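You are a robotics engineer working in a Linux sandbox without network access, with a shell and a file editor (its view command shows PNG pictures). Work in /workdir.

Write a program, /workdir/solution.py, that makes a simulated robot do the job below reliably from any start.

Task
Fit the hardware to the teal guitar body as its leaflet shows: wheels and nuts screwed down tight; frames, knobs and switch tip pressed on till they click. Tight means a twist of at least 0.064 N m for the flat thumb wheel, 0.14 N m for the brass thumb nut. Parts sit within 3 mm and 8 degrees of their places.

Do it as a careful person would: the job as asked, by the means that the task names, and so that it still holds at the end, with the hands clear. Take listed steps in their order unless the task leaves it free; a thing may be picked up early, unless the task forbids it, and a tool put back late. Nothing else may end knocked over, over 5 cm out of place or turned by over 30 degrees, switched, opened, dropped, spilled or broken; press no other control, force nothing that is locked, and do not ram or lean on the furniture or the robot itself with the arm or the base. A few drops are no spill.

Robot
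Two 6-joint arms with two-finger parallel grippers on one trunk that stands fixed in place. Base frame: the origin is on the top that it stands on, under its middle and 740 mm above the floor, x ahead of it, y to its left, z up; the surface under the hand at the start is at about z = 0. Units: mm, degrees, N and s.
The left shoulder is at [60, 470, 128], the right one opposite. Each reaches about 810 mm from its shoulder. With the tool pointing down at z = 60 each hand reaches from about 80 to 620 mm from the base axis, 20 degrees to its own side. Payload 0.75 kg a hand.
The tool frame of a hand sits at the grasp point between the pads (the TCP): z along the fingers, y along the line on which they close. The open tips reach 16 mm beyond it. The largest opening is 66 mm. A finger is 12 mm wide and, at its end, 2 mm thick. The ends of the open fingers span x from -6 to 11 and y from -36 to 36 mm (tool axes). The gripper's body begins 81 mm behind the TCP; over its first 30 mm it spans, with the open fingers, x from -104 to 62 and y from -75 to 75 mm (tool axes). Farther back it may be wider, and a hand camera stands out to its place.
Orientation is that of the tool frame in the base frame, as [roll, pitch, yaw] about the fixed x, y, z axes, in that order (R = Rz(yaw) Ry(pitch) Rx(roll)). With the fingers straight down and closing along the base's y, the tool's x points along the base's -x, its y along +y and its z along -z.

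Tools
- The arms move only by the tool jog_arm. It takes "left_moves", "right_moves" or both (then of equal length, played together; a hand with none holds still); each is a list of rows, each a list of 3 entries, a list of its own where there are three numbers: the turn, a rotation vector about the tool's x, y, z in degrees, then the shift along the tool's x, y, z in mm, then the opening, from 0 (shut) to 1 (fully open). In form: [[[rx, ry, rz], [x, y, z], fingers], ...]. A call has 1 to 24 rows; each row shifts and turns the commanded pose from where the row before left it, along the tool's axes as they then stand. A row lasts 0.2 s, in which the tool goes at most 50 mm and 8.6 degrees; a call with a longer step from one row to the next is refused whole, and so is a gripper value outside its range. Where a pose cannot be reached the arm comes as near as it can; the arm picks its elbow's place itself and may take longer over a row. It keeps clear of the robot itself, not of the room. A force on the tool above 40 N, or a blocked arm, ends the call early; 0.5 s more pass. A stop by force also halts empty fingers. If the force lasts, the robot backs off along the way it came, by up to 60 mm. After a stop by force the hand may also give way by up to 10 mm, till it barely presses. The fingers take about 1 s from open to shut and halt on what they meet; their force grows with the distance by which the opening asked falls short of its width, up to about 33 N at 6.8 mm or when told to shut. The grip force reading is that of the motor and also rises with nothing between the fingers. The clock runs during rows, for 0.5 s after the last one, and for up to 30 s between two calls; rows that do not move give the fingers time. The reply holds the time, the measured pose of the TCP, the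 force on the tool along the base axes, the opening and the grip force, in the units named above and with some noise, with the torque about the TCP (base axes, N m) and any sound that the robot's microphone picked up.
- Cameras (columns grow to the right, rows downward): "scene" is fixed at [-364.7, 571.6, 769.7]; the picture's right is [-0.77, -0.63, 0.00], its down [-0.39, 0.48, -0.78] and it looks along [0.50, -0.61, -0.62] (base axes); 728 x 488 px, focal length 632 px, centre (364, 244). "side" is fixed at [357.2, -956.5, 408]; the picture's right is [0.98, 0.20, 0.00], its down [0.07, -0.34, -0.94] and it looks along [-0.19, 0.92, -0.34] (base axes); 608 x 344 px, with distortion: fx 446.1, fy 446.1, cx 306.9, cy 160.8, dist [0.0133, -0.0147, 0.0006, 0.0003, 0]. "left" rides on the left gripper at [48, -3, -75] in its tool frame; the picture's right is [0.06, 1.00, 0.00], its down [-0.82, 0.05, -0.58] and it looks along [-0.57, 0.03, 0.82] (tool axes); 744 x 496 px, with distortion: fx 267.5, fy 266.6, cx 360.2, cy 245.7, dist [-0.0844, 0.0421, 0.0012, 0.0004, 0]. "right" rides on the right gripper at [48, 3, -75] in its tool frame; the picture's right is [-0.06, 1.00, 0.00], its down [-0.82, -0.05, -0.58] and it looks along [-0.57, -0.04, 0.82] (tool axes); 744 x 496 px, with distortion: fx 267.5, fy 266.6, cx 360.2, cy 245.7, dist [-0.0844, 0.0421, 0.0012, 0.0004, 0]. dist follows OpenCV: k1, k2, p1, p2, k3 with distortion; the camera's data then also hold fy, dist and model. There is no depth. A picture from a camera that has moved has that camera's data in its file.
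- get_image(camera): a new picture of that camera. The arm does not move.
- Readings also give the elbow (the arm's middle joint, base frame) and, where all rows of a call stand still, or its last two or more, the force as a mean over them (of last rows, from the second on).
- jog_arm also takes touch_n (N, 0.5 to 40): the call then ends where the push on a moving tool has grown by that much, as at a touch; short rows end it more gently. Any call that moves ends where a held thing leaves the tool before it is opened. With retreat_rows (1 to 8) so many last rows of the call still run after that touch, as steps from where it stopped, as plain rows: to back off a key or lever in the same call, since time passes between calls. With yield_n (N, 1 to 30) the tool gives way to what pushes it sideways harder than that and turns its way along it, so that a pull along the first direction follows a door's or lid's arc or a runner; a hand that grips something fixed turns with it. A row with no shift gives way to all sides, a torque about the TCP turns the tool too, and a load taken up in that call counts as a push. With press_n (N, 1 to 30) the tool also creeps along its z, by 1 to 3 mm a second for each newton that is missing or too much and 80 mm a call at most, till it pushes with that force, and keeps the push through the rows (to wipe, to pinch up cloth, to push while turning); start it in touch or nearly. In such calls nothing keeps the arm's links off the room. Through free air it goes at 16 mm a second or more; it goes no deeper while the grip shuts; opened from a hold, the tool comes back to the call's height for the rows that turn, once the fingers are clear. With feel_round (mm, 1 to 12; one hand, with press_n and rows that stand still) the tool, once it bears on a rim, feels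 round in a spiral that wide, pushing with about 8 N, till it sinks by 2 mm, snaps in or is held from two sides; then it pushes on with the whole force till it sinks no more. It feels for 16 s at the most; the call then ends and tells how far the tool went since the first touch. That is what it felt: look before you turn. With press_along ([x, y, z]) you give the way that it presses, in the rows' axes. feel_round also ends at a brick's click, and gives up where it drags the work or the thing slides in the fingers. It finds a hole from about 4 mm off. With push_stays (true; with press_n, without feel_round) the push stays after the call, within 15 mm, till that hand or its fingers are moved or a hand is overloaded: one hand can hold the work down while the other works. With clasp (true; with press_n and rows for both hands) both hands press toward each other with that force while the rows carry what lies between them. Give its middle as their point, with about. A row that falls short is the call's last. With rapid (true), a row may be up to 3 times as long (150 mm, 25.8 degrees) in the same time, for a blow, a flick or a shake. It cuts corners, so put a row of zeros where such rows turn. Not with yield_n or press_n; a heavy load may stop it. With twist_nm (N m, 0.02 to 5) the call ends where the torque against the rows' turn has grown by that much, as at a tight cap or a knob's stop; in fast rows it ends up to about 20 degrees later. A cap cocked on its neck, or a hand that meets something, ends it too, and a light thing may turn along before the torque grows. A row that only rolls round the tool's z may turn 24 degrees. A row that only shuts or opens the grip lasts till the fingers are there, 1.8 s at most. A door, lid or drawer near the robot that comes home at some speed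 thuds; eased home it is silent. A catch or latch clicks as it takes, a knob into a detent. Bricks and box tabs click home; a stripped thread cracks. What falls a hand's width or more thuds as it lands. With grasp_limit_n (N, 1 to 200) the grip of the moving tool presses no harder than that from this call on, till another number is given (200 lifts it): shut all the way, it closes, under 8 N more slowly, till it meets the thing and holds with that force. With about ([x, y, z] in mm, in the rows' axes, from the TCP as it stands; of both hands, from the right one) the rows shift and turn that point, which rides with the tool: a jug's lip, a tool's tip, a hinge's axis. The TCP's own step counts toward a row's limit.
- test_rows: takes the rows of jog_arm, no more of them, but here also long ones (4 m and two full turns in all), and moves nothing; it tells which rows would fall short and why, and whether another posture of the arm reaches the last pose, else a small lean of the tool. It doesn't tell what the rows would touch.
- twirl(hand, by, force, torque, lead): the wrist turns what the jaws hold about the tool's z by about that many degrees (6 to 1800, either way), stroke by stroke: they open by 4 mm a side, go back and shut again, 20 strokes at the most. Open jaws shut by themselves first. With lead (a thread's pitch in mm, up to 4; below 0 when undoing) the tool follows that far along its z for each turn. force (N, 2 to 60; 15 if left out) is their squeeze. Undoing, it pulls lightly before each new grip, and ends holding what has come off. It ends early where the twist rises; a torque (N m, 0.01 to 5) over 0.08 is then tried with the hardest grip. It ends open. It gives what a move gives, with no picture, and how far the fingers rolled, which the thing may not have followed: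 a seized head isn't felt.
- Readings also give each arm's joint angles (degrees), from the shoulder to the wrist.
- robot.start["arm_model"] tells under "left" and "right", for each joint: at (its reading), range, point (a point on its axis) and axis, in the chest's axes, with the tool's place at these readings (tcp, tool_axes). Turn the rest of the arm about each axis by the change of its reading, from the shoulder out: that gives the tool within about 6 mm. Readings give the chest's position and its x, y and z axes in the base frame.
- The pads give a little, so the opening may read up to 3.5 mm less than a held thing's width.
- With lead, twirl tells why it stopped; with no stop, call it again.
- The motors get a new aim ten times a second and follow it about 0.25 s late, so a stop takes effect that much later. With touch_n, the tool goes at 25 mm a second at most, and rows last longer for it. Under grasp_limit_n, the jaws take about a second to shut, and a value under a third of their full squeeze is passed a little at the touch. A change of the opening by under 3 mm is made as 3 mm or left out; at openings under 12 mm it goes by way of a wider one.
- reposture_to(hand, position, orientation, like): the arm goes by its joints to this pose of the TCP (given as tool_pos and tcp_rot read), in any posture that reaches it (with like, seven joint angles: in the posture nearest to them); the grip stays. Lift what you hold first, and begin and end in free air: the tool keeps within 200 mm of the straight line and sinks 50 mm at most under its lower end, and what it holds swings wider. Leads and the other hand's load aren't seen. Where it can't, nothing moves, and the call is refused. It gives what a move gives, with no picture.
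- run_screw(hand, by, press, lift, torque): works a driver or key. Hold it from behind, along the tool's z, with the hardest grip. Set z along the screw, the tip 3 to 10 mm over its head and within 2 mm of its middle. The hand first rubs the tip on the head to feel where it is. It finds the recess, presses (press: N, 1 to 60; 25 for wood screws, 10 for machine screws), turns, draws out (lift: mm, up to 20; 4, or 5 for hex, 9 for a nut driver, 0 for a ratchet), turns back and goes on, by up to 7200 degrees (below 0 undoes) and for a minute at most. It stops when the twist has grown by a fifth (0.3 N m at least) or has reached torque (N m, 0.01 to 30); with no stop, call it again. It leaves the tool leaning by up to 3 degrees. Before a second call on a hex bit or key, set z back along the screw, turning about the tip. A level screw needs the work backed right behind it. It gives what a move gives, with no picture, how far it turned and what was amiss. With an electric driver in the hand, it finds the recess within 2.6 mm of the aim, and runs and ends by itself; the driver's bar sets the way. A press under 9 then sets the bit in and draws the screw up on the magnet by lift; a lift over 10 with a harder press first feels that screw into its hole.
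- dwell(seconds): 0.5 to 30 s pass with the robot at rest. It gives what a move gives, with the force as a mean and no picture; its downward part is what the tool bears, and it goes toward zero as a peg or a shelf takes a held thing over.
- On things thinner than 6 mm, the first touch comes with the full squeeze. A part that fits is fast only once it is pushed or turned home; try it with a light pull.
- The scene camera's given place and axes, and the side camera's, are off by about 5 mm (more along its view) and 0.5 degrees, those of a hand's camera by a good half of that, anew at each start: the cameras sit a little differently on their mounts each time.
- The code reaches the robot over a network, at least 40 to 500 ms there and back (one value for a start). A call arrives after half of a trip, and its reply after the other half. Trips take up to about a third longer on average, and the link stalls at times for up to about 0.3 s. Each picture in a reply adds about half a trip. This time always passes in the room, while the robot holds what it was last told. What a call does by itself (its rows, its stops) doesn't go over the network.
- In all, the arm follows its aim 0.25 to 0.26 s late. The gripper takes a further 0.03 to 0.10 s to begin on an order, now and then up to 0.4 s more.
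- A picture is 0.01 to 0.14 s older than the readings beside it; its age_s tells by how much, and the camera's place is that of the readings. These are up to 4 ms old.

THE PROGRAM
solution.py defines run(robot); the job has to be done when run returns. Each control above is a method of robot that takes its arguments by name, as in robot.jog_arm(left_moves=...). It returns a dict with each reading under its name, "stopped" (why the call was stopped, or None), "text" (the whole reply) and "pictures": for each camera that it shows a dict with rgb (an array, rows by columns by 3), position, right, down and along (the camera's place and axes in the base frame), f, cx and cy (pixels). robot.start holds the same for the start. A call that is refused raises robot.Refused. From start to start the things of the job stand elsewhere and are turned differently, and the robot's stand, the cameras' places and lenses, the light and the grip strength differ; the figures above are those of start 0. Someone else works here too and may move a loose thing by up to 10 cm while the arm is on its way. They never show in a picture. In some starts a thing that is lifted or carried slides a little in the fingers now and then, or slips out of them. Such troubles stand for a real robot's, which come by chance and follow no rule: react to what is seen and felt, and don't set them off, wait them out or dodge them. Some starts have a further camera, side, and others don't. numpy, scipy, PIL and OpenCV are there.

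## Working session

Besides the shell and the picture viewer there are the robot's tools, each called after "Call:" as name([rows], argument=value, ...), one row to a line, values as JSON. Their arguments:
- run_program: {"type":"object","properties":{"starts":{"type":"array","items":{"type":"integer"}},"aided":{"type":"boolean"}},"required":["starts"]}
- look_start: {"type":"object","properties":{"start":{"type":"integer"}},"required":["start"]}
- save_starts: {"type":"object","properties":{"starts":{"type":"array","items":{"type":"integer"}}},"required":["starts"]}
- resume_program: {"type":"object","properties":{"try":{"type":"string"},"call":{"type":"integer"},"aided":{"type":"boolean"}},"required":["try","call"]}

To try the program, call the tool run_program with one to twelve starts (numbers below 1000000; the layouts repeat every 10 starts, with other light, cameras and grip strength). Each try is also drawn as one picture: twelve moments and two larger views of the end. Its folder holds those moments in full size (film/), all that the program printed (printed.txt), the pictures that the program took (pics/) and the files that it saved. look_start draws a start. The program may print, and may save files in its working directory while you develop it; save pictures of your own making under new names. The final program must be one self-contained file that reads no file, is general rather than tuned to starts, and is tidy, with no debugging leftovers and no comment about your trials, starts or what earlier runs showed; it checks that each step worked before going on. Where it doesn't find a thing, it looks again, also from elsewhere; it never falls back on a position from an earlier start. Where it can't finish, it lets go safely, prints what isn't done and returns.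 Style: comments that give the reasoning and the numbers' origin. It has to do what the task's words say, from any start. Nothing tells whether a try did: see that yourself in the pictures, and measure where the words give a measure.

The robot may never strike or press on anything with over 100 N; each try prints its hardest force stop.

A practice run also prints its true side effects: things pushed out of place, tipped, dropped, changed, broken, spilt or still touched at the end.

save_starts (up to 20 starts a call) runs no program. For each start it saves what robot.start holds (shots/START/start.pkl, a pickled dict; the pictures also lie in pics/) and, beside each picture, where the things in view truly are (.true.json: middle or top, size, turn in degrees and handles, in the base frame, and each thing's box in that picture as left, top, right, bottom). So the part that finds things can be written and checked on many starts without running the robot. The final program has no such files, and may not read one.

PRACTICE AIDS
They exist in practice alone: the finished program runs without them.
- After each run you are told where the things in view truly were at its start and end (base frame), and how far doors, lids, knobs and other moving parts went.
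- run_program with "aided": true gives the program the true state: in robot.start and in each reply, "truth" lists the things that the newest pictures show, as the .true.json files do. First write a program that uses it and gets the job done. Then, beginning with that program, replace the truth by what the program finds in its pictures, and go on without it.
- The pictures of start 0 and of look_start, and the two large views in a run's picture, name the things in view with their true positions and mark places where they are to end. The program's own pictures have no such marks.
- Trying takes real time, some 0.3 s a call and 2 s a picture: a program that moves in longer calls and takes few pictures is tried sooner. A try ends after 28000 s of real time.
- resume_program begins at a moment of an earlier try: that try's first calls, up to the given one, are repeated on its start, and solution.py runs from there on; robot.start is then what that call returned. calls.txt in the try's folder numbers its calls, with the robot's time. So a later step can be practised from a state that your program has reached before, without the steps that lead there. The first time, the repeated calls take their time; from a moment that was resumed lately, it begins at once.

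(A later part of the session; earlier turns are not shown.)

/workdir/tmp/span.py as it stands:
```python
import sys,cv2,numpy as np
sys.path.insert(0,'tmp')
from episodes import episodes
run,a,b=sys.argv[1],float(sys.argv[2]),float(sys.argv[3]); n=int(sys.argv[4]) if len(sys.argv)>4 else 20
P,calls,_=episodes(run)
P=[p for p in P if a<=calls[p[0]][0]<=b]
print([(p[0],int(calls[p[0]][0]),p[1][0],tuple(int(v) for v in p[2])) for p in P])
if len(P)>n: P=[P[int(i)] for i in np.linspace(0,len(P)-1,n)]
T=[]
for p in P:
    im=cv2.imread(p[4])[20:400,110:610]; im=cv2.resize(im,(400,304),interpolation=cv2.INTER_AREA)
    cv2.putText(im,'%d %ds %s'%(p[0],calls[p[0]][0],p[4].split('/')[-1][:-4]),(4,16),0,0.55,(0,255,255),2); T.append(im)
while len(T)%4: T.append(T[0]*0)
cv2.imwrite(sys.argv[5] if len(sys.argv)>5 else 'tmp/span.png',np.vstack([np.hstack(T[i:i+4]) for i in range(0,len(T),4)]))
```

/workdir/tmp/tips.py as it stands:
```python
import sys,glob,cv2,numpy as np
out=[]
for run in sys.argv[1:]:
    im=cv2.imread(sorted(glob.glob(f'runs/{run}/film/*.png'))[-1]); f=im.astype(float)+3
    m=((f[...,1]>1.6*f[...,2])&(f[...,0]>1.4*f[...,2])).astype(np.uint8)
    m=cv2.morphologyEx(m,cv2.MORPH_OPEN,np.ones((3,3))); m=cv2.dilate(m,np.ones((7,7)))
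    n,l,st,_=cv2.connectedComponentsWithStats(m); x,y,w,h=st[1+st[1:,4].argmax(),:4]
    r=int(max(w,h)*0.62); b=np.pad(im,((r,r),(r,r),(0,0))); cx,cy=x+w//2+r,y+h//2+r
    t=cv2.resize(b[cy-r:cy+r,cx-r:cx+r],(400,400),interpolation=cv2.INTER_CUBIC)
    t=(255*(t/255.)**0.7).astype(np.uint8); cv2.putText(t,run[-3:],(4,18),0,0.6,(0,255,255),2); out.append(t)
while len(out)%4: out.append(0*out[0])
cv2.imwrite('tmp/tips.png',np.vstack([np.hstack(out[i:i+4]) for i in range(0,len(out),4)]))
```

Call:
run_program(starts=[300,301,302,303,304,305,306,307,308,309])

```text
start 300: the program ran to its end; ended at 1478 s after 1292 calls; force stops 0; side effects: none; picture: runs/058_start300/film.png
truly, at the start (base frame, mm): silver pickup middle [85.0, 195.0, 17.0], turned 68.0 degrees; black pickup middle [299.0, 231.0, 17.0], turned -29.0 degrees; silver bridge middle [535.0, -346.0, 7.0], turned 93.0 degrees; black tailpiece middle [77.0, -309.0, 6.0], turned -106.0 degrees; black switch ring middle [432.0, 236.0, 16.0], turned -91.0 degrees; white pickguard middle [432.0, 341.0, 16.0], turned -91.0 degrees; cream pickup frame middle [195.0, 278.0, 5.0], turned -61.0 degrees; cream pickup frame middle [315.0, 328.0, 5.0], turned -68.0 degrees; flat thumb wheel middle [363.0, -298.0, 15.0], turned -94.0 degrees; brass thumb nut middle [266.0, -422.0, 6.0], turned -98.0 degrees; flat thumb wheel middle [418.0, -302.0, 15.0], turned -94.0 degrees; brass thumb nut middle [332.0, -426.0, 12.0], turned 137.0 degrees; gold guitar knob middle [191.0, -454.0, 8.0], turned -104.0 degrees; gold guitar knob middle [245.0, -258.0, 8.0], turned -179.0 degrees; black guitar knob middle [138.0, -103.0, 8.0], turned 57.0 degrees; black guitar knob middle [520.0, -270.0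, 8.0], turned 73.0 degrees
truly, at the end (base frame, mm): silver pickup middle [340.0, 27.0, 41.0], turned -90.0 degrees; black pickup middle [339.0, -59.0, 41.0], turned 91.0 degrees; silver bridge middle [338.0, -105.0, 59.0], turned 90.0 degrees; black tailpiece middle [338.0, -153.0, 51.0], turned -90.0 degrees; black switch ring middle [430.0, 98.0, 44.0], turned -46.0 degrees; white pickguard middle [264.0, 42.0, 51.0], turned -90.0 degrees; cream pickup frame middle [339.0, -59.0, 47.0], turned 92.0 degrees; cream pickup frame middle [340.0, 27.0, 47.0], turned -90.0 degrees; flat thumb wheel middle [376.0, -105.0, 49.0], turned -77.0 degrees; brass thumb nut middle [380.0, -153.0, 63.0], turned -84.0 degrees; flat thumb wheel middle [302.0, -104.0, 49.0], turned -44.0 degrees; brass thumb nut middle [298.0, -152.0, 63.0], turned 161.0 degrees; gold guitar knob middle [229.0, -94.0, 52.0], turned -44.0 degrees; gold guitar knob middle [249.0, -48.0, 52.0], turned -164.0 degrees; black guitar knob middle [255.0, -188.0, 52.0], turned 132.0 degrees; black guitar knob middle [232.0, -143.0, 52.0], turned 130.0 degrees

start 301: the program ran to its end; ended at 1779 s after 1160 calls; force stops 0; side effects: none; picture: runs/058_start301/film.png
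truly, at the start (base frame, mm): silver pickup middle [317.0, 229.0, 17.0], turned -28.0 degrees; black pickup middle [203.0, 268.0, 17.0], turned -9.0 degrees; silver bridge middle [135.0, -21.0, 7.0], turned 168.0 degrees; black tailpiece middle [255.0, -274.0, 6.0], turned -74.0 degrees; black switch ring middle [450.0, 240.0, 16.0], turned -90.0 degrees; white pickguard middle [449.0, 345.0, 16.0], turned -90.0 degrees; cream pickup frame middle [558.0, 315.0, 5.0], turned 170.0 degrees; cream pickup frame middle [294.0, 336.0, 5.0], turned -142.0 degrees; flat thumb wheel middle [355.0, -311.0, 15.0], turned -92.0 degrees; brass thumb nut middle [544.0, -247.0, 6.0], turned -36.0 degrees; flat thumb wheel middle [410.0, -313.0, 15.0], turned -92.0 degrees; brass thumb nut middle [72.0, -254.0, 6.0], turned 99.0 degrees; gold guitar knob middle [604.0, -350.0, 8.0], turned -155.0 degrees; gold guitar knob middle [47.0, -192.0, 8.0], turned -124.0 degrees; black guitar knob middle [133.0, -267.0, 8.0], turned -155.0 degrees; black guitar knob middle [521.0, -364.0, 8.0], turned -93.0 degrees
truly, at the end (base frame, mm): silver pickup middle [339.0, 28.0, 41.0], turned 90.0 degrees; black pickup middle [338.0, -59.0, 41.0], turned -89.0 degrees; silver bridge middle [338.0, -105.0, 59.0], turned -90.0 degrees; black tailpiece middle [337.0, -154.0, 51.0], turned 89.0 degrees; black switch ring middle [429.0, 97.0, 44.0], turned -45.0 degrees; white pickguard middle [263.0, 42.0, 51.0], turned -91.0 degrees; cream pickup frame middle [338.0, -59.0, 47.0], turned -89.0 degrees; cream pickup frame middle [339.0, 27.0, 47.0], turned -90.0 degrees; flat thumb wheel middle [375.0, -105.0, 49.0], turned -71.0 degrees; brass thumb nut middle [379.0, -153.0, 63.0],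 turned 52.0 degrees; flat thumb wheel middle [301.0, -105.0, 49.0], turned -50.0 degrees; brass thumb nut middle [297.0, -153.0, 63.0], turned 54.0 degrees; gold guitar knob middle [248.0, -48.0, 52.0], turned 55.0 degrees; gold guitar knob middle [228.0, -94.0, 52.0], turned -48.0 degrees; black guitar knob middle [254.0, -188.0, 52.0], turned -140.0 degrees; black guitar knob middle [231.0, -143.0, 52.0], turned -48.0 degrees

start 302: the program ran to its end; ended at 1641 s after 1020 calls; force stops 0; side effects: none; picture: runs/058_start302/film.png
truly, at the start (base frame, mm): silver pickup middle [120.0, 267.0, 17.0], turned -97.0 degrees; black pickup middle [390.0, 264.0, 17.0], turned 2.0 degrees; silver bridge middle [71.0, -316.0, 7.0], turned -71.0 degrees; black tailpiece middle [250.0, -329.0, 6.0], turned -86.0 degrees; black switch ring middle [496.0, 251.0, 16.0], turned -88.0 degrees; white pickguard middle [490.0, 356.0, 16.0], turned -88.0 degrees; cream pickup frame middle [109.0, -3.0, 5.0], turned -113.0 degrees; cream pickup frame middle [276.0, 237.0, 5.0], turned -67.0 degrees; flat thumb wheel middle [365.0, -305.0, 15.0], turned -90.0 degrees; brass thumb nut middle [328.0, -373.0, 6.0], turned 16.0 degrees; flat thumb wheel middle [420.0, -305.0, 15.0], turned -90.0 degrees; brass thumb nut middle [180.0, -263.0, 6.0], turned -74.0 degrees; gold guitar knob middle [520.0, -454.0, 8.0], turned 127.0 degrees; gold guitar knob middle [136.0, -186.0, 8.0], turned -154.0 degrees; black guitar knob middle [545.0, -349.0, 8.0], turned 35.0 degrees; black guitar knob middle [183.0, -383.0, 8.0], turned 148.0 degrees
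truly, at the end (base frame, mm): silver pickup middle [339.0, 27.0, 41.0], turned -91.0 degrees; black pickup middle [337.0, -60.0, 41.0], turned -90.0 degrees; silver bridge middle [338.0, -105.0, 59.0], turned -90.0 degrees; black tailpiece middle [336.0, -155.0, 51.0], turned -91.0 degrees; black switch ring middle [429.0, 96.0, 44.0], turned -43.0 degrees; white pickguard middle [264.0, 41.0, 51.0], turned -91.0 degrees; cream pickup frame middle [338.0, -60.0, 47.0], turned -89.0 degrees; cream pickup frame middle [339.0, 26.0, 47.0], turned -91.0 degrees; flat thumb wheel middle [300.0, -105.0, 49.0], turned -59.0 degrees; brass thumb nut middle [378.0, -154.0, 63.0], turned 47.0 degrees; flat thumb wheel middle [374.0, -106.0, 49.0], turned -74.0 degrees; brass thumb nut middle [296.0, -153.0, 63.0], turned -90.0 degrees; gold guitar knob middle [248.0, -49.0, 52.0], turned -159.0 degrees; gold guitar knob middle [227.0, -94.0, 52.0], turned -35.0 degrees; black guitar knob middle [230.0, -143.0, 52.0], turned 96.0 degrees; black guitar knob middle [253.0, -189.0, 52.0], turned 164.0 degrees

start 303: the program ran to its end; ended at 1604 s after 1073 calls; force stops 0; side effects: none; picture: runs/058_start303/film.png
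truly, at the start (base frame, mm): silver pickup middle [136.0, 221.0, 17.0], turned -84.0 degrees; black pickup middle [259.0, 302.0, 17.0], turned -7.0 degrees; silver bridge middle [537.0, -322.0, 7.0], turned -69.0 degrees; black tailpiece middle [242.0, -353.0, 6.0], turned -96.0 degrees; black switch ring middle [435.0, 235.0, 16.0], turned -93.0 degrees; white pickguard middle [438.0, 340.0, 16.0], turned -93.0 degrees; cream pickup frame middle [345.0, 242.0, 5.0], turned -91.0 degrees; cream pickup frame middle [566.0, 279.0, 5.0], turned 84.0 degrees; flat thumb wheel middle [365.0, -305.0, 15.0], turned -90.0 degrees; brass thumb nut middle [283.0, -399.0, 6.0], turned 103.0 degrees; flat thumb wheel middle [420.0, -305.0, 15.0], turned -90.0 degrees; brass thumb nut middle [231.0, -453.0, 6.0], turned 74.0 degrees; gold guitar knob middle [133.0, -142.0, 8.0], turned 61.0 degrees; gold guitar knob middle [291.0, -302.0, 8.0], turned -88.0 degrees; black guitar knob middle [9.0, -281.0, 8.0], turned -73.0 degrees; black guitar knob middle [36.0, -175.0, 8.0], turned -143.0 degrees
truly, at the end (base frame, mm): silver pickup middle [339.0, 27.0, 41.0], turned -90.0 degrees; black pickup middle [338.0, -59.0, 41.0], turned -90.0 degrees; silver bridge middle [337.0, -105.0, 59.0], turned -90.0 degrees; black tailpiece middle [337.0, -154.0, 51.0], turned -91.0 degrees; black switch ring middle [429.0, 96.0, 44.0], turned -49.0 degrees; white pickguard middle [264.0, 42.0, 51.0], turned -91.0 degrees; cream pickup frame middle [339.0, 27.0, 47.0], turned -91.0 degrees; cream pickup frame middle [338.0, -59.0, 47.0], turned 91.0 degrees; flat thumb wheel middle [375.0, -105.0, 49.0], turned -66.0 degrees; brass thumb nut middle [297.0, -153.0, 63.0], turned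 129.0 degrees; flat thumb wheel middle [301.0, -105.0, 49.0], turned -49.0 degrees; brass thumb nut middle [379.0, -153.0, 63.0], turned 93.0 degrees; gold guitar knob middle [228.0, -94.0, 52.0], turned 149.0 degrees; gold guitar knob middle [248.0, -48.0, 52.0], turned 167.0 degrees; black guitar knob middle [254.0, -188.0, 52.0], turned -120.0 degrees; black guitar knob middle [231.0, -143.0, 52.0], turned -127.0 degrees

start 304: the program ran to its end; ended at 1565 s after 1083 calls; force stops 0; side effects: none; picture: runs/058_start304/film.png
truly, at the start (base frame, mm): silver pickup middle [112.0, 203.0, 17.0], turned 78.0 degrees; black pickup middle [263.0, 373.0, 17.0], turned -59.0 degrees; silver bridge middle [294.0, -290.0, 7.0], turned -63.0 degrees; black tailpiece middle [551.0, -361.0, 6.0], turned 5.0 degrees; black switch ring middle [479.0, 267.0, 16.0], turned -116.0 degrees; white pickguard middle [524.0, 362.0, 16.0], turned -116.0 degrees; cream pickup frame middle [354.0, 309.0, 5.0], turned 6.0 degrees; cream pickup frame middle [218.0, 280.0, 5.0], turned 65.0 degrees; flat thumb wheel middle [381.0, -333.0, 15.0], turned -91.0 degrees; brass thumb nut middle [206.0, -387.0, 6.0], turned 111.0 degrees; flat thumb wheel middle [436.0, -333.0, 15.0], turned -91.0 degrees; brass thumb nut middle [437.0, -433.0, 12.0], turned 139.0 degrees; gold guitar knob middle [118.0, -204.0, 8.0], turned 89.0 degrees; gold guitar knob middle [45.0, -307.0, 8.0], turned 28.0 degrees; black guitar knob middle [311.0, -416.0, 8.0], turned 12.0 degrees; black guitar knob middle [152.0, -317.0, 8.0], turned 23.0 degrees
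truly, at the end (base frame, mm): silver pickup middle [338.0, 27.0, 41.0], turned -91.0 degrees; black pickup middle [337.0, -60.0, 41.0], turned 91.0 degrees; silver bridge middle [336.0, -107.0, 59.0], turned -91.0 degrees; black tailpiece middle [335.0, -155.0, 51.0], turned 89.0 degrees; black switch ring middle [428.0, 95.0, 44.0], turned 173.0 degrees; white pickguard middle [262.0, 41.0, 51.0], turned -91.0 degrees; cream pickup frame middle [337.0, -60.0, 47.0], turned -88.0 degrees; cream pickup frame middle [338.0, 26.0, 47.0], turned 89.0 degrees; flat thumb wheel middle [374.0, -106.0, 49.0], turned -65.0 degrees; brass thumb nut middle [377.0, -154.0, 63.0], turned 106.0 degrees; flat thumb wheel middle [300.0, -106.0, 49.0], turned -50.0 degrees; brass thumb nut middle [295.0, -154.0, 63.0], turned 82.0 degrees; gold guitar knob middle [247.0, -49.0, 52.0], turned 152.0 degrees; gold guitar knob middle [227.0, -95.0, 52.0], turned 74.0 degrees; black guitar knob middle [229.0, -144.0, 52.0], turned 56.0 degrees; black guitar knob middle [253.0, -189.0, 52.0], turned 37.0 degrees

start 305: the program ran to its end; ended at 1630 s after 1184 calls; force stops 0; side effects: none; picture: runs/058_start305/film.png
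truly, at the start (base frame, mm): silver pickup middle [330.0, 239.0, 17.0], turned -125.0 degrees; black pickup middle [316.0, 393.0, 17.0], turned -52.0 degrees; silver bridge middle [131.0, -138.0, 7.0], turned 157.0 degrees; black tailpiece middle [515.0, -398.0, 6.0], turned 144.0 degrees; black switch ring middle [438.0, 228.0, 16.0], turned -88.0 degrees; white pickguard middle [433.0, 333.0, 16.0], turned -88.0 degrees; cream pickup frame middle [585.0, 360.0, 5.0], turned -134.0 degrees; cream pickup frame middle [147.0, 273.0, 5.0], turned 6.0 degrees; flat thumb wheel middle [365.0, -305.0, 15.0], turned -90.0 degrees; brass thumb nut middle [333.0, -441.0, 10.0], turned 66.0 degrees; flat thumb wheel middle [420.0, -305.0, 15.0], turned -90.0 degrees; brass thumb nut middle [523.0, -179.0, 6.0], turned -91.0 degrees; gold guitar knob middle [221.0, -373.0, 8.0], turned 99.0 degrees; gold guitar knob middle [154.0, -292.0, 8.0], turned 107.0 degrees; black guitar knob middle [213.0, -268.0, 8.0], turned -172.0 degrees; black guitar knob middle [261.0, -317.0, 8.0], turned 140.0 degrees
truly, at the end (base frame, mm): silver pickup middle [339.0, 26.0, 41.0], turned -91.0 degrees; black pickup middle [337.0, -60.0, 41.0], turned 91.0 degrees; silver bridge middle [338.0, -106.0, 59.0], turned 89.0 degrees; black tailpiece middle [337.0, -155.0, 51.0], turned 89.0 degrees; black switch ring middle [429.0, 95.0, 44.0], turned -44.0 degrees; white pickguard middle [263.0, 41.0, 51.0], turned -91.0 degrees; cream pickup frame middle [338.0, -60.0, 47.0], turned -88.0 degrees; cream pickup frame middle [338.0, 26.0, 47.0], turned 88.0 degrees; flat thumb wheel middle [374.0, -107.0, 49.0], turned -72.0 degrees; brass thumb nut middle [296.0, -154.0, 63.0], turned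 63.0 degrees; flat thumb wheel middle [300.0, -106.0, 49.0], turned -49.0 degrees; brass thumb nut middle [378.0, -155.0, 63.0], turned -129.0 degrees; gold guitar knob middle [227.0, -95.0, 52.0], turned 129.0 degrees; gold guitar knob middle [248.0, -50.0, 52.0], turned -14.0 degrees; black guitar knob middle [230.0, -144.0, 52.0], turned -143.0 degrees; black guitar knob middle [253.0, -190.0, 52.0], turned -162.0 degrees

start 306: the program ran to its end; ended at 2164 s after 1352 calls; force stops 0; side effects: none; picture: runs/058_start306/film.png
truly, at the start (base frame, mm): silver pickup middle [227.0, 369.0, 17.0], turned 91.0 degrees; black pickup middle [566.0, 329.0, 17.0], turned 13.0 degrees; silver bridge middle [89.0, -123.0, 7.0], turned 156.0 degrees; black tailpiece middle [322.0, -268.0, 6.0], turned -101.0 degrees; black switch ring middle [367.0, 238.0, 16.0], turned -116.0 degrees; white pickguard middle [411.0, 333.0, 16.0], turned -116.0 degrees; cream pickup frame middle [113.0, 111.0, 5.0], turned -130.0 degrees; cream pickup frame middle [69.0, 235.0, 5.0], turned -50.0 degrees; flat thumb wheel middle [362.0, -347.0, 15.0], turned -82.0 degrees; brass thumb nut middle [516.0, -291.0, 6.0], turned -20.0 degrees; flat thumb wheel middle [416.0, -339.0, 15.0], turned -82.0 degrees; brass thumb nut middle [556.0, -419.0, 6.0], turned -85.0 degrees; gold guitar knob middle [155.0, -223.0, 8.0], turned -96.0 degrees; gold guitar knob middle [285.0, -445.0, 8.0], turned -165.0 degrees; black guitar knob middle [27.0, -316.0, 8.0], turned 139.0 degrees; black guitar knob middle [267.0, -354.0, 8.0], turned -40.0 degrees
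truly, at the end (base frame, mm): silver pickup middle [339.0, 28.0, 41.0], turned 90.0 degrees; black pickup middle [339.0, -58.0, 41.0], turned 90.0 degrees; silver bridge middle [339.0, -105.0, 59.0], turned 90.0 degrees; black tailpiece middle [339.0, -153.0, 51.0], turned -90.0 degrees; black switch ring middle [429.0, 98.0, 44.0], turned -39.0 degrees; white pickguard middle [264.0, 42.0, 51.0], turned -90.0 degrees; cream pickup frame middle [340.0, -58.0, 47.0], turned 90.0 degrees; cream pickup frame middle [340.0, 28.0, 47.0], turned 89.0 degrees; flat thumb wheel middle [376.0, -104.0, 49.0], turned -67.0 degrees; brass thumb nut middle [380.0, -152.0, 63.0], turned 109.0 degrees; flat thumb wheel middle [302.0, -104.0, 49.0], turned -39.0 degrees; brass thumb nut middle [298.0, -152.0, 63.0], turned -43.0 degrees; gold guitar knob middle [250.0, -48.0, 52.0], turned -77.0 degrees; gold guitar knob middle [229.0, -94.0, 52.0], turned -103.0 degrees; black guitar knob middle [256.0, -188.0, 52.0], turned 121.0 degrees; black guitar knob middle [232.0, -143.0, 52.0], turned -12.0 degrees

start 307: the program ran to its end; ended at 1888 s after 1167 calls; force stops 0; side effects: none; picture: runs/058_start307/film.png
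truly, at the start (base frame, mm): silver pickup middle [244.0, 285.0, 17.0], turned -107.0 degrees; black pickup middle [29.0, 142.0, 17.0], turned -146.0 degrees; silver bridge middle [254.0, -284.0, 7.0], turned -100.0 degrees; black tailpiece middle [256.0, -332.0, 6.0], turned -89.0 degrees; black switch ring middle [453.0, 262.0, 16.0], turned -96.0 degrees; white pickguard middle [463.0, 366.0, 16.0], turned -96.0 degrees; cream pickup frame middle [352.0, 229.0, 5.0], turned -86.0 degrees; cream pickup frame middle [336.0, 323.0, 5.0], turned -174.0 degrees; flat thumb wheel middle [377.0, -333.0, 15.0], turned -80.0 degrees; brass thumb nut middle [72.0, -223.0, 6.0], turned 127.0 degrees; flat thumb wheel middle [432.0, -324.0, 15.0], turned -80.0 degrees; brass thumb nut middle [423.0, -446.0, 12.0], turned -120.0 degrees; gold guitar knob middle [546.0, -351.0, 8.0], turned -14.0 degrees; gold guitar knob middle [268.0, -444.0, 8.0], turned -33.0 degrees; black guitar knob middle [151.0, -120.0, 8.0], turned 11.0 degrees; black guitar knob middle [189.0, -380.0, 8.0], turned -100.0 degrees
truly, at the end (base frame, mm): silver pickup middle [340.0, 27.0, 41.0], turned -90.0 degrees; black pickup middle [338.0, -59.0, 41.0], turned 91.0 degrees; silver bridge middle [339.0, -104.0, 59.0], turned -90.0 degrees; black tailpiece middle [337.0, -153.0, 51.0], turned -91.0 degrees; black switch ring middle [429.0, 97.0, 44.0], turned -68.0 degrees; white pickguard middle [264.0, 42.0, 51.0], turned -91.0 degrees; cream pickup frame middle [339.0, 27.0, 47.0], turned -90.0 degrees; cream pickup frame middle [339.0, -59.0, 47.0], turned 92.0 degrees; flat thumb wheel middle [375.0, -105.0, 49.0], turned -68.0 degrees; brass thumb nut middle [379.0, -153.0, 63.0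], turned 142.0 degrees; flat thumb wheel middle [301.0, -104.0, 49.0], turned -53.0 degrees; brass thumb nut middle [297.0, -152.0, 63.0], turned -71.0 degrees; gold guitar knob middle [249.0, -48.0, 52.0], turned 59.0 degrees; gold guitar knob middle [228.0, -94.0, 52.0], turned 27.0 degrees; black guitar knob middle [231.0, -143.0, 52.0], turned 118.0 degrees; black guitar knob middle [255.0, -188.0, 52.0], turned -69.0 degrees

start 308: the program ran to its end; ended at 1495 s after 1119 calls; force stops 0; side effects: none; picture: runs/058_start308/film.png
truly, at the start (base frame, mm): silver pickup middle [96.0, 89.0, 17.0], turned -127.0 degrees; black pickup middle [95.0, 297.0, 17.0], turned -166.0 degrees; silver bridge middle [249.0, -443.0, 7.0], turned 172.0 degrees; black tailpiece middle [247.0, -293.0, 6.0], turned 143.0 degrees; black switch ring middle [516.0, 269.0, 16.0], turned -63.0 degrees; white pickguard middle [467.0, 361.0, 16.0], turned -63.0 degrees; cream pickup frame middle [262.0, 274.0, 5.0], turned -91.0 degrees; cream pickup frame middle [375.0, 327.0, 5.0], turned 6.0 degrees; flat thumb wheel middle [332.0, -317.0, 15.0], turned -87.0 degrees; brass thumb nut middle [519.0, -317.0, 6.0], turned 167.0 degrees; flat thumb wheel middle [387.0, -314.0, 15.0], turned -87.0 degrees; brass thumb nut middle [384.0, -447.0, 12.0], turned -165.0 degrees; gold guitar knob middle [27.0, -160.0, 8.0], turned 134.0 degrees; gold guitar knob middle [124.0, -153.0, 8.0], turned -51.0 degrees; black guitar knob middle [172.0, -267.0, 8.0], turned -52.0 degrees; black guitar knob middle [63.0, -291.0, 8.0], turned 115.0 degrees
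truly, at the end (base frame, mm): silver pickup middle [339.0, 28.0, 41.0], turned 90.0 degrees; black pickup middle [340.0, -58.0, 41.0], turned 91.0 degrees; silver bridge middle [339.0, -105.0, 59.0], turned 90.0 degrees; black tailpiece middle [339.0, -153.0, 51.0], turned 90.0 degrees; black switch ring middle [430.0, 98.0, 44.0], turned 130.0 degrees; white pickguard middle [264.0, 43.0, 51.0], turned -90.0 degrees; cream pickup frame middle [340.0, 28.0, 47.0], turned -90.0 degrees; cream pickup frame middle [339.0, -58.0, 47.0], turned -89.0 degrees; flat thumb wheel middle [302.0, -104.0, 49.0], turned -52.0 degrees; brass thumb nut middle [298.0, -152.0, 63.0], turned -155.0 degrees; flat thumb wheel middle [376.0, -104.0, 49.0], turned -66.0 degrees; brass thumb nut middle [380.0, -152.0, 63.0], turned -150.0 degrees; gold guitar knob middle [229.0, -94.0, 52.0], turned 163.0 degrees; gold guitar knob middle [249.0, -48.0, 52.0], turned 66.0 degrees; black guitar knob middle [232.0, -143.0, 52.0], turned -53.0 degrees; black guitar knob middle [256.0, -188.0, 52.0], turned -173.0 degrees

start 309: the program ran to its end; ended at 1987 s after 1149 calls; force stops 0; side effects: none; picture: runs/058_start309/film.png
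truly, at the start (base frame, mm): silver pickup middle [64.0, 274.0, 17.0], turned 21.0 degrees; black pickup middle [87.0, 90.0, 17.0], turned -35.0 degrees; silver bridge middle [501.0, -380.0, 7.0], turned 24.0 degrees; black tailpiece middle [116.0, -132.0, 6.0], turned 70.0 degrees; black switch ring middle [504.0, 257.0, 16.0], turned -111.0 degrees; white pickguard middle [540.0, 356.0, 16.0], turned -111.0 degrees; cream pickup frame middle [289.0, 254.0, 5.0], turned 94.0 degrees; cream pickup frame middle [240.0, 384.0, 5.0], turned 112.0 degrees; flat thumb wheel middle [334.0, -330.0, 15.0], turned -94.0 degrees; brass thumb nut middle [319.0, -426.0, 12.0], turned 142.0 degrees; flat thumb wheel middle [388.0, -333.0, 15.0], turned -94.0 degrees; brass thumb nut middle [386.0, -266.0, 6.0], turned -103.0 degrees; gold guitar knob middle [257.0, -292.0, 8.0], turned -178.0 degrees; gold guitar knob middle [303.0, -266.0, 8.0], turned -24.0 degrees; black guitar knob middle [478.0, -459.0, 8.0], turned -63.0 degrees; black guitar knob middle [140.0, -280.0, 8.0], turned -59.0 degrees
truly, at the end (base frame, mm): silver pickup middle [339.0, 25.0, 41.0], turned 89.0 degrees; black pickup middle [337.0, -61.0, 41.0], turned 90.0 degrees; silver bridge middle [336.0, -107.0, 59.0], turned 90.0 degrees; black tailpiece middle [335.0, -155.0, 51.0], turned 89.0 degrees; black switch ring middle [429.0, 94.0, 44.0], turned 144.0 degrees; white pickguard middle [263.0, 41.0, 51.0], turned -92.0 degrees; cream pickup frame middle [338.0, 25.0, 47.0], turned 89.0 degrees; cream pickup frame middle [337.0, -61.0, 47.0], turned -90.0 degrees; flat thumb wheel middle [299.0, -106.0, 49.0], turned -63.0 degrees; brass thumb nut middle [376.0, -155.0, 63.0], turned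 -142.0 degrees; flat thumb wheel middle [373.0, -107.0, 49.0], turned -71.0 degrees; brass thumb nut middle [294.0, -154.0, 63.0], turned -105.0 degrees; gold guitar knob middle [247.0, -49.0, 52.0], turned -150.0 degrees; gold guitar knob middle [226.0, -95.0, 52.0], turned -44.0 degrees; black guitar knob middle [228.0, -144.0, 52.0], turned 55.0 degrees; black guitar knob middle [252.0, -189.0, 52.0], turned -59.0 degrees
```

```bash
cd /workdir; for d in runs/058_*; do echo "== $d"; cat $d/printed.txt; done; cp tmp/span.png tmp/span_057.png; python3 tmp/tips.py $(ls runs | grep ^058); python3 tmp/episodes.py $(ls runs | grep ^058) | tail -60; grep -n 'snap\|click\|TIGHT\|twist' solution.py | head -60
```

```text
== runs/058_start300
== runs/058_start301
== runs/058_start302
== runs/058_start303
== runs/058_start304
== runs/058_start305
== runs/058_start306
== runs/058_start307
== runs/058_start308
== runs/058_start309
300 t= 658 views 5 around [ 100. -272.] | before: [(44, -305, 144), (45, -303, 124)] jogs 9 | after (73, -268, 139)
303 t=1214 views 5 around [ 257. -376.] | before: [(282, -372, 132), (280, -376, 114)] jogs 9 | after (262, -280, 70)
304 t=1160 views 5 around [ 322. -419.] | before: [(268, 94, 171), (339, -437, 147)] jogs 1 | after (365, -385, 136)
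304 t=1203 views 5 around [ 294. -348.] | before: [(365, -385, 136), (365, -385, 113)] jogs 9 | after (330, -365, 148)
304 t=1322 views 5 around [131. -55.] | before: [(121, -50, 130), (142, -52, 145)] jogs 3 | after (220, -38, 120)
305 t= 635 views 5 around [ 119. -192.] | before: [(112, -150, 143), (112, -154, 122)] jogs 10 | after (115, -222, 138)
305 t= 682 views 5 around [ 119. -195.] | before: [(115, -222, 138), (117, -224, 118)] jogs 11 | after (121, -229, 138)
306 t= 762 views 5 around [  98. -115.] | before: [(293, -149, 179), (154, -74, 106)] jogs 2 | after (164, -2, 105)
306 t= 825 views 5 around [ 110. -156.] | before: [(164, -2, 105), (164, -5, 85)] jogs 10 | after (102, -174, 145)
306 t=1778 views 5 around [411. 253.] | before: [(409, 266, 141), (404, 270, 119)] jogs 1 | after (392, 278, 128)
307 t= 268 views 5 around [110. 187.] | before: [(121, 91, 100), (124, 95, 79)] jogs 10 | after (94, 196, 165)
308 t= 154 views 5 around [104.  98.] | before: [(106, 84, 165), (103, 84, 147)] jogs 1 | after (172, 52, 120)
308 t= 232 views 5 around [ 78. 304.] | before: [(264, 27, 136), (82, 317, 166)] jogs 1 | after (123, 245, 166)
308 t=1114 views 5 around [ 459. -251.] | before: [(573, -339, 54), (468, -255, 136)] jogs 1 | after (524, -254, 144)
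308 t=1151 views 5 around [ 461. -298.] | before: [(524, -254, 144), (525, -254, 125)] jogs 9 | after (557, -376, 67)
309 t= 236 views 5 around [100. 282.] | before: [(59, 268, 162), (60, 268, 146)] jogs 11 | after (91, 304, 156)
309 t= 490 views 4 around [346.  65.] | before: [(352, -48, 168), (353, -48, 200)] jogs 0 | after (332, 67, 225)
309 t=1600 views 5 around [ 128. -326.] | before: [(101, -377, 139), (102, -375, 121)] jogs 11 | after (162, -317, 143)
745:        self.mount = self.told_mount = inv(self.tool) @ Picture(self.snap()).told
798:        self.twist = -np.dot(read["moment"], rotation[:, 2])
997:    def snap(self):
1001:        picture = Picture(self.snap())
1274:    # The hand has to turn about a thread's axis.  A part twists out of a slanting grip when it is
2079:# The twist reading holds 0.09 to 0.14 N m of friction; beyond that, these leave more than is asked.
2080:TIGHT = {THUMB_WHEEL: 0.25, THUMB_NUT: 0.31}
2137:            first = find_mount(arm.snap(), arm.told_mount, arm.width)
2139:            second = find_mount(arm.snap(), arm.told_mount, arm.width)
2510:            if sunk > 3.5 or self.clicked():
2551:    def clicked(self):
2552:        """A catch snaps as it takes and pops as it lets go."""
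2553:        sounds = re.findall("snap|click|pop", " ".join(self.sounds))
2557:        """Push harder and harder till the part clicks; if it does not, once more in a new grip.
2559:        The tip needs little force.  If it does not click it is beside its lever, and would fall.
2567:                if self.clicked() or arm.force[2] > 28:
2570:                if not self.clicked() and norm(arm.miss(start)[:2]) > ASTRAY:
2573:            if last_try and not self.clicked():
2577:            if self.clicked():
2579:        raise Trouble("it did not click")
2582:        """Turn the part by up to this angle, with a new grip if need be; False if the twist stops it."""
2598:        arm.roll(STROKE - before, self.grip[0, 3], twist_nm=0.1)
2608:        # Fast strokes overshoot, so they end 30 degrees before the seat; the twist stop is a guard.
2612:            free = self.stroke(step, self.thread - 30 * DEG, twist_nm=0.1)
2615:        twists, doubted = [0, 0], False
2618:            twists.append(self.arm.twist)
2620:            if max(twists[-1] - 0.05, np.mean(twists[-3:])) > TIGHT[step.kind]:
2622:                # Long before the seat, the twist may come from a finger that has caught on something.
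2625:                twists, doubted = [0, 0], True
```

View /workdir/tmp/tips.png

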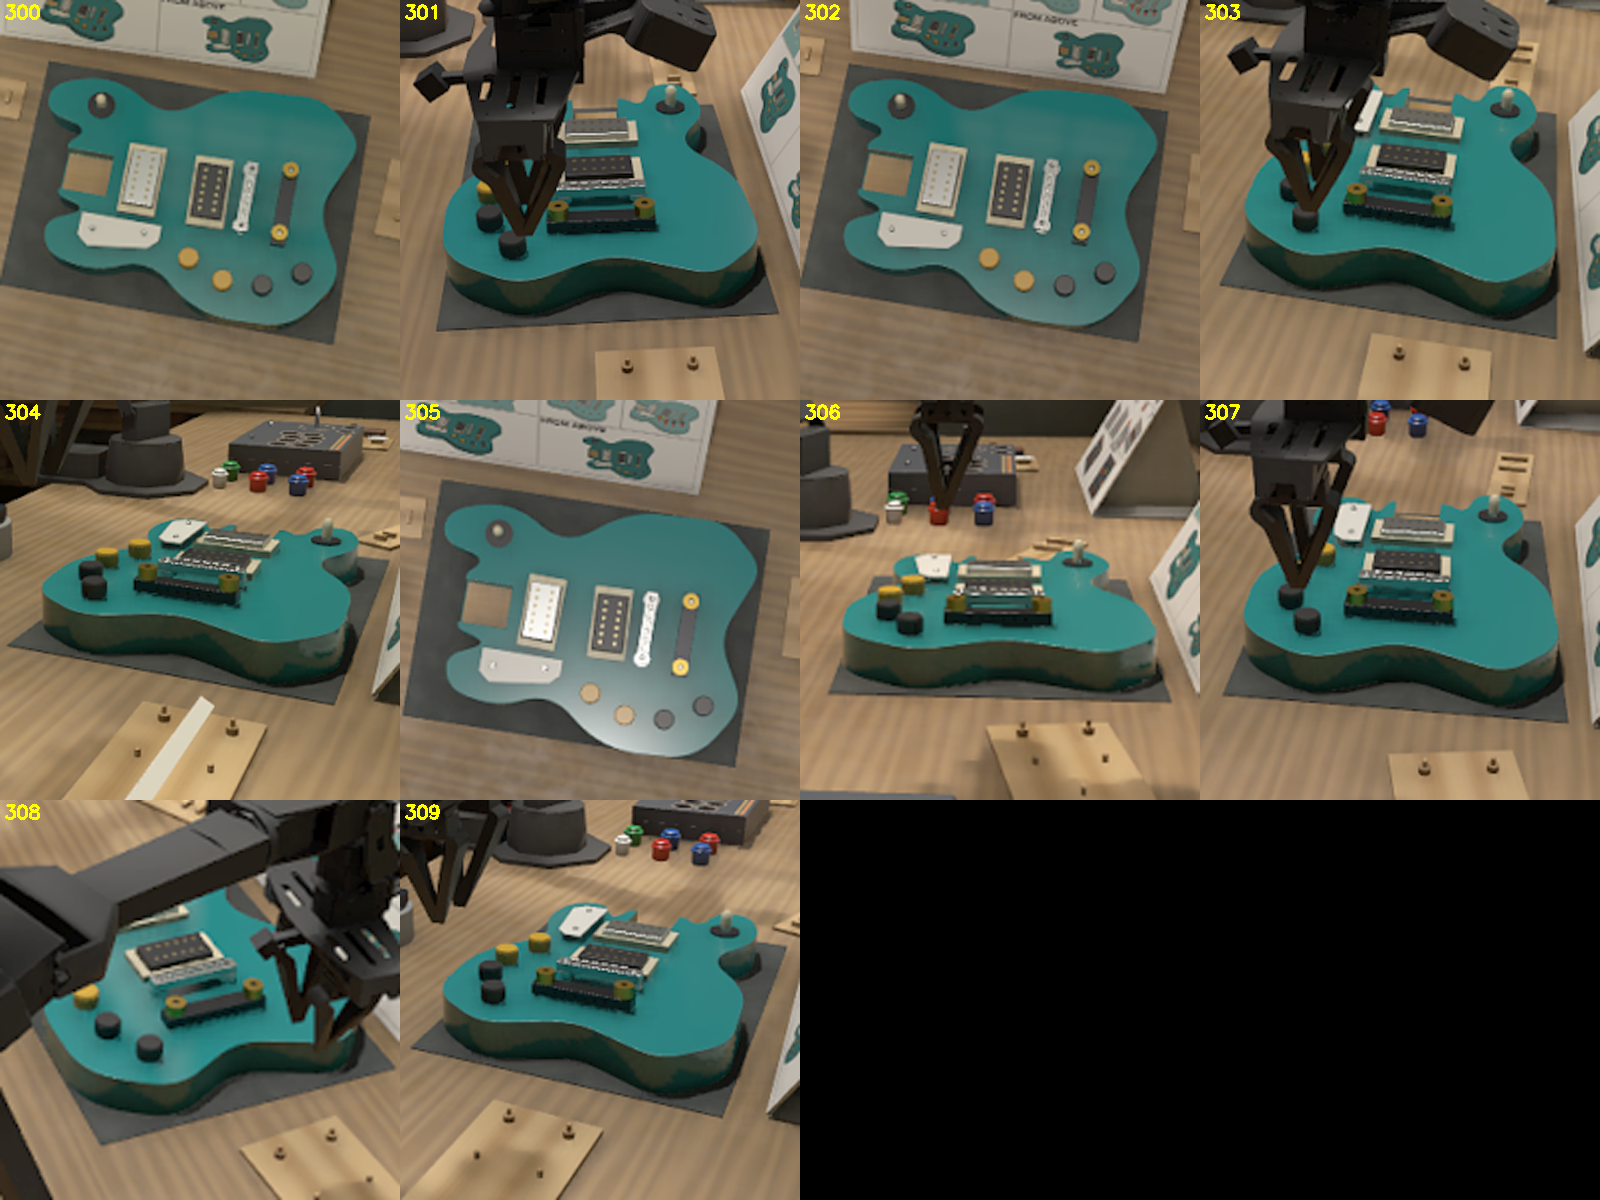

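View /workdir/tmp/span_057.png

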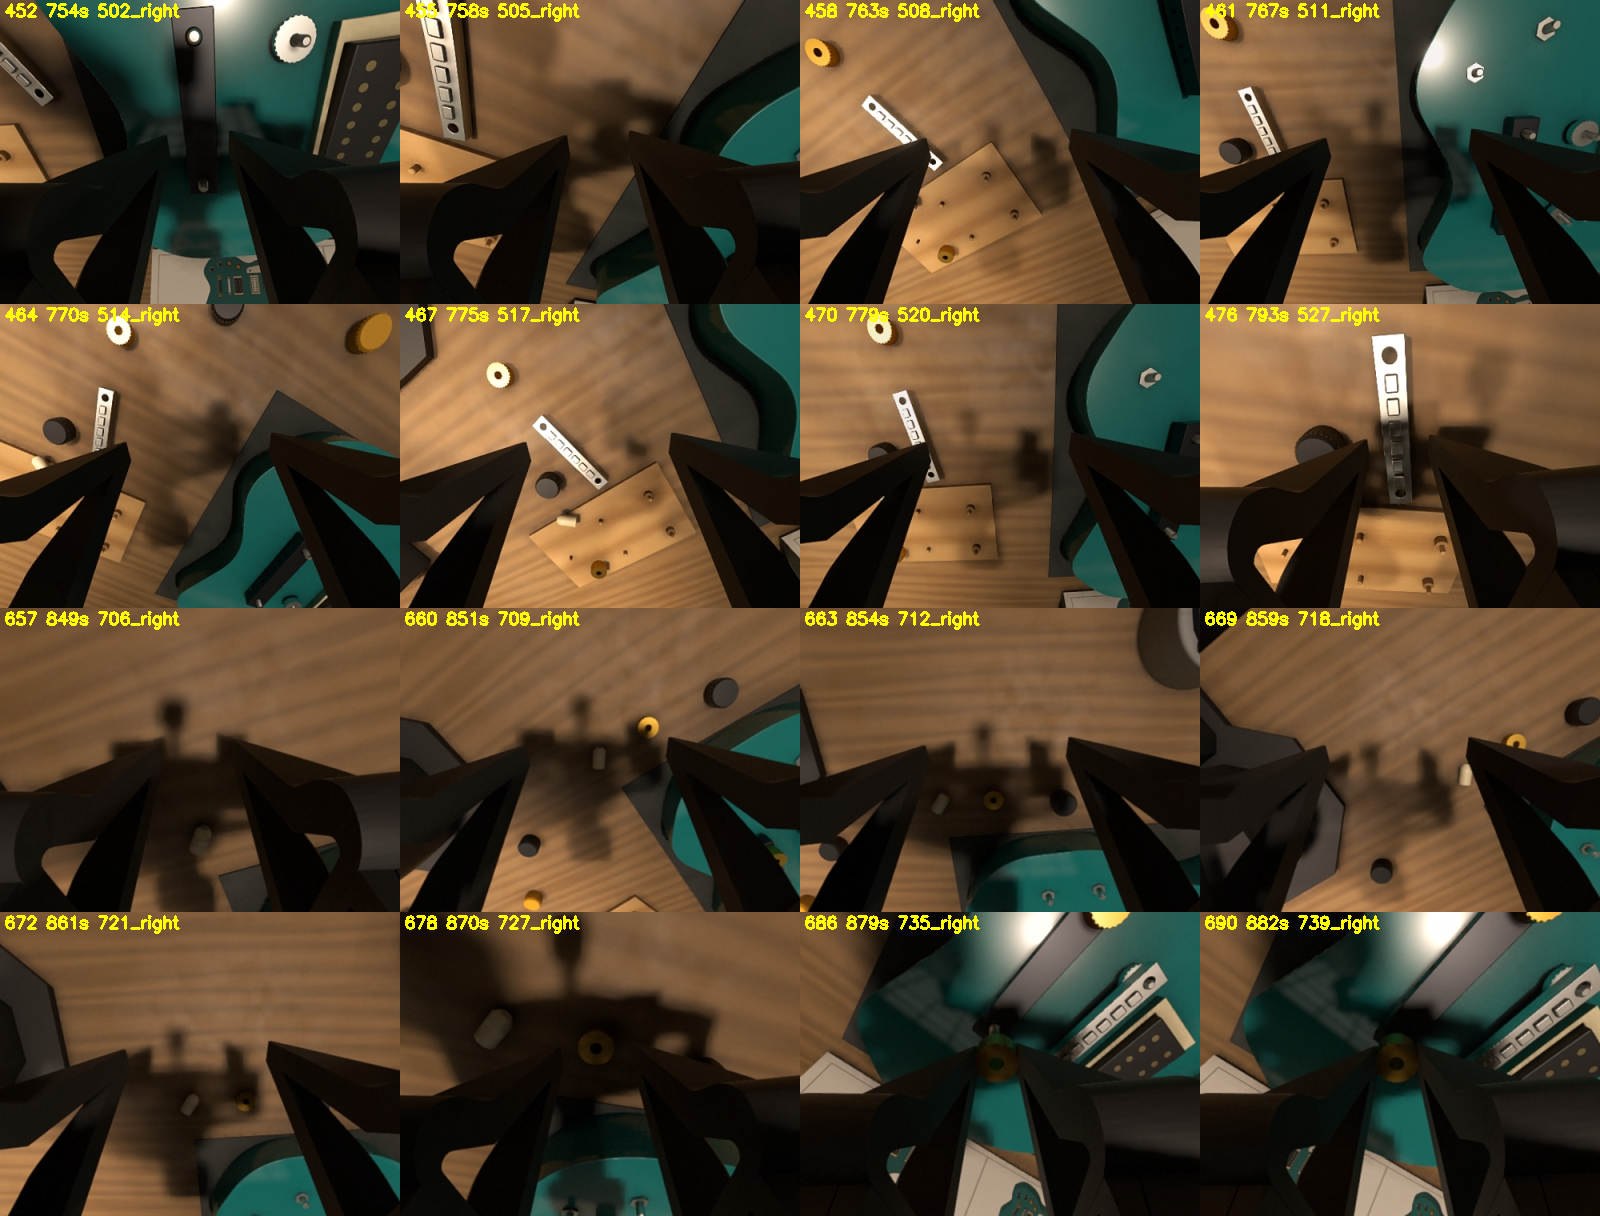

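```bash
cd /workdir; python3 tmp/span.py 058_start308 1255 1330 12 tmp/span_a.png; python3 tmp/span.py 058_start306 1720 1850 16 tmp/span_b.png; python3 tmp/span.py 058_start309 440 540 16 tmp/span_c.png;  python3 tmp/span.py 058_start304 1270 1380 16 tmp/span_d.png; ls runs/058_start308/film
```

```text
[(932, 1261, 'l', (444, 126, 195)), (934, 1263, 'l', (444, 122, 186)), (936, 1264, 'l', (444, 122, 173)), (974, 1317, 'r', (146, -302, 130)), (977, 1319, 'r', (144, -302, 113)), (985, 1328, 'r', (204, -178, 172))]
[(1077, 1744, 'l', (378, 146, 166)), (1079, 1747, 'l', (379, 146, 157)), (1080, 1748, 'l', (379, 147, 156)), (1082, 1751, 'l', (384, 283, 104)), (1097, 1772, 'l', (409, 266, 141)), (1100, 1774, 'l', (404, 270, 119)), (1103, 1778, 'l', (469, 271, 209)), (1106, 1781, 'l', (406, 298, 204)), (1109, 1784, 'l', (358, 231, 206)), (1112, 1789, 'l', (413, 216, 208)), (1115, 1792, 'l', (407, 247, 204)), (1118, 1806, 'l', (392, 278, 128)), (1121, 1809, 'l', (392, 274, 104)), (1130, 1822, 'l', (392, 274, 110)), (1132, 1827, 'l', (476, 294, 119)), (1144, 1849, 'l', (489, 325, 69))]
[(274, 441, 'l', (227, 371, 146)), (277, 444, 'l', (230, 375, 129)), (286, 462, 'l', (360, -48, 181)), (288, 464, 'l', (354, -51, 169)), (290, 467, 'l', (352, -48, 168)), (303, 489, 'l', (353, -48, 200)), (304, 490, 'l', (353, -48, 200)), (312, 506, 'l', (380, 116, 223)), (315, 510, 'l', (352, 129, 229)), (318, 513, 'l', (311, 61, 234)), (321, 518, 'l', (332, 67, 225)), (324, 522, 'l', (357, 79, 235))]
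[(865, 1274, 'r', (188, -322, 143)), (868, 1276, 'r', (186, -321, 126)), (875, 1283, 'r', (187, -322, 134)), (877, 1287, 'r', (121, -50, 130)), (892, 1310, 'l', (142, -52, 145)), (897, 1321, 'r', (162, -45, 214)), (900, 1324, 'r', (156, -11, 223)), (903, 1326, 'r', (104, -60, 223)), (906, 1330, 'r', (119, -96, 224)), (909, 1332, 'r', (113, -62, 219)), (914, 1348, 'l', (220, -38, 120)), (917, 1350, 'l', (219, -36, 106)), (925, 1362, 'l', (385, 152, 178)), (927, 1364, 'l', (386, 150, 167)), (929, 1366, 'l', (382, 150, 152))]
00_0s.png
01_35s.png
02_87s.png
03_152s.png
04_255s.png
05_353s.png
06_539s.png
07_735s.png
08_909s.png
09_1064s.png
10_1314s.png
11_1495s.png
```

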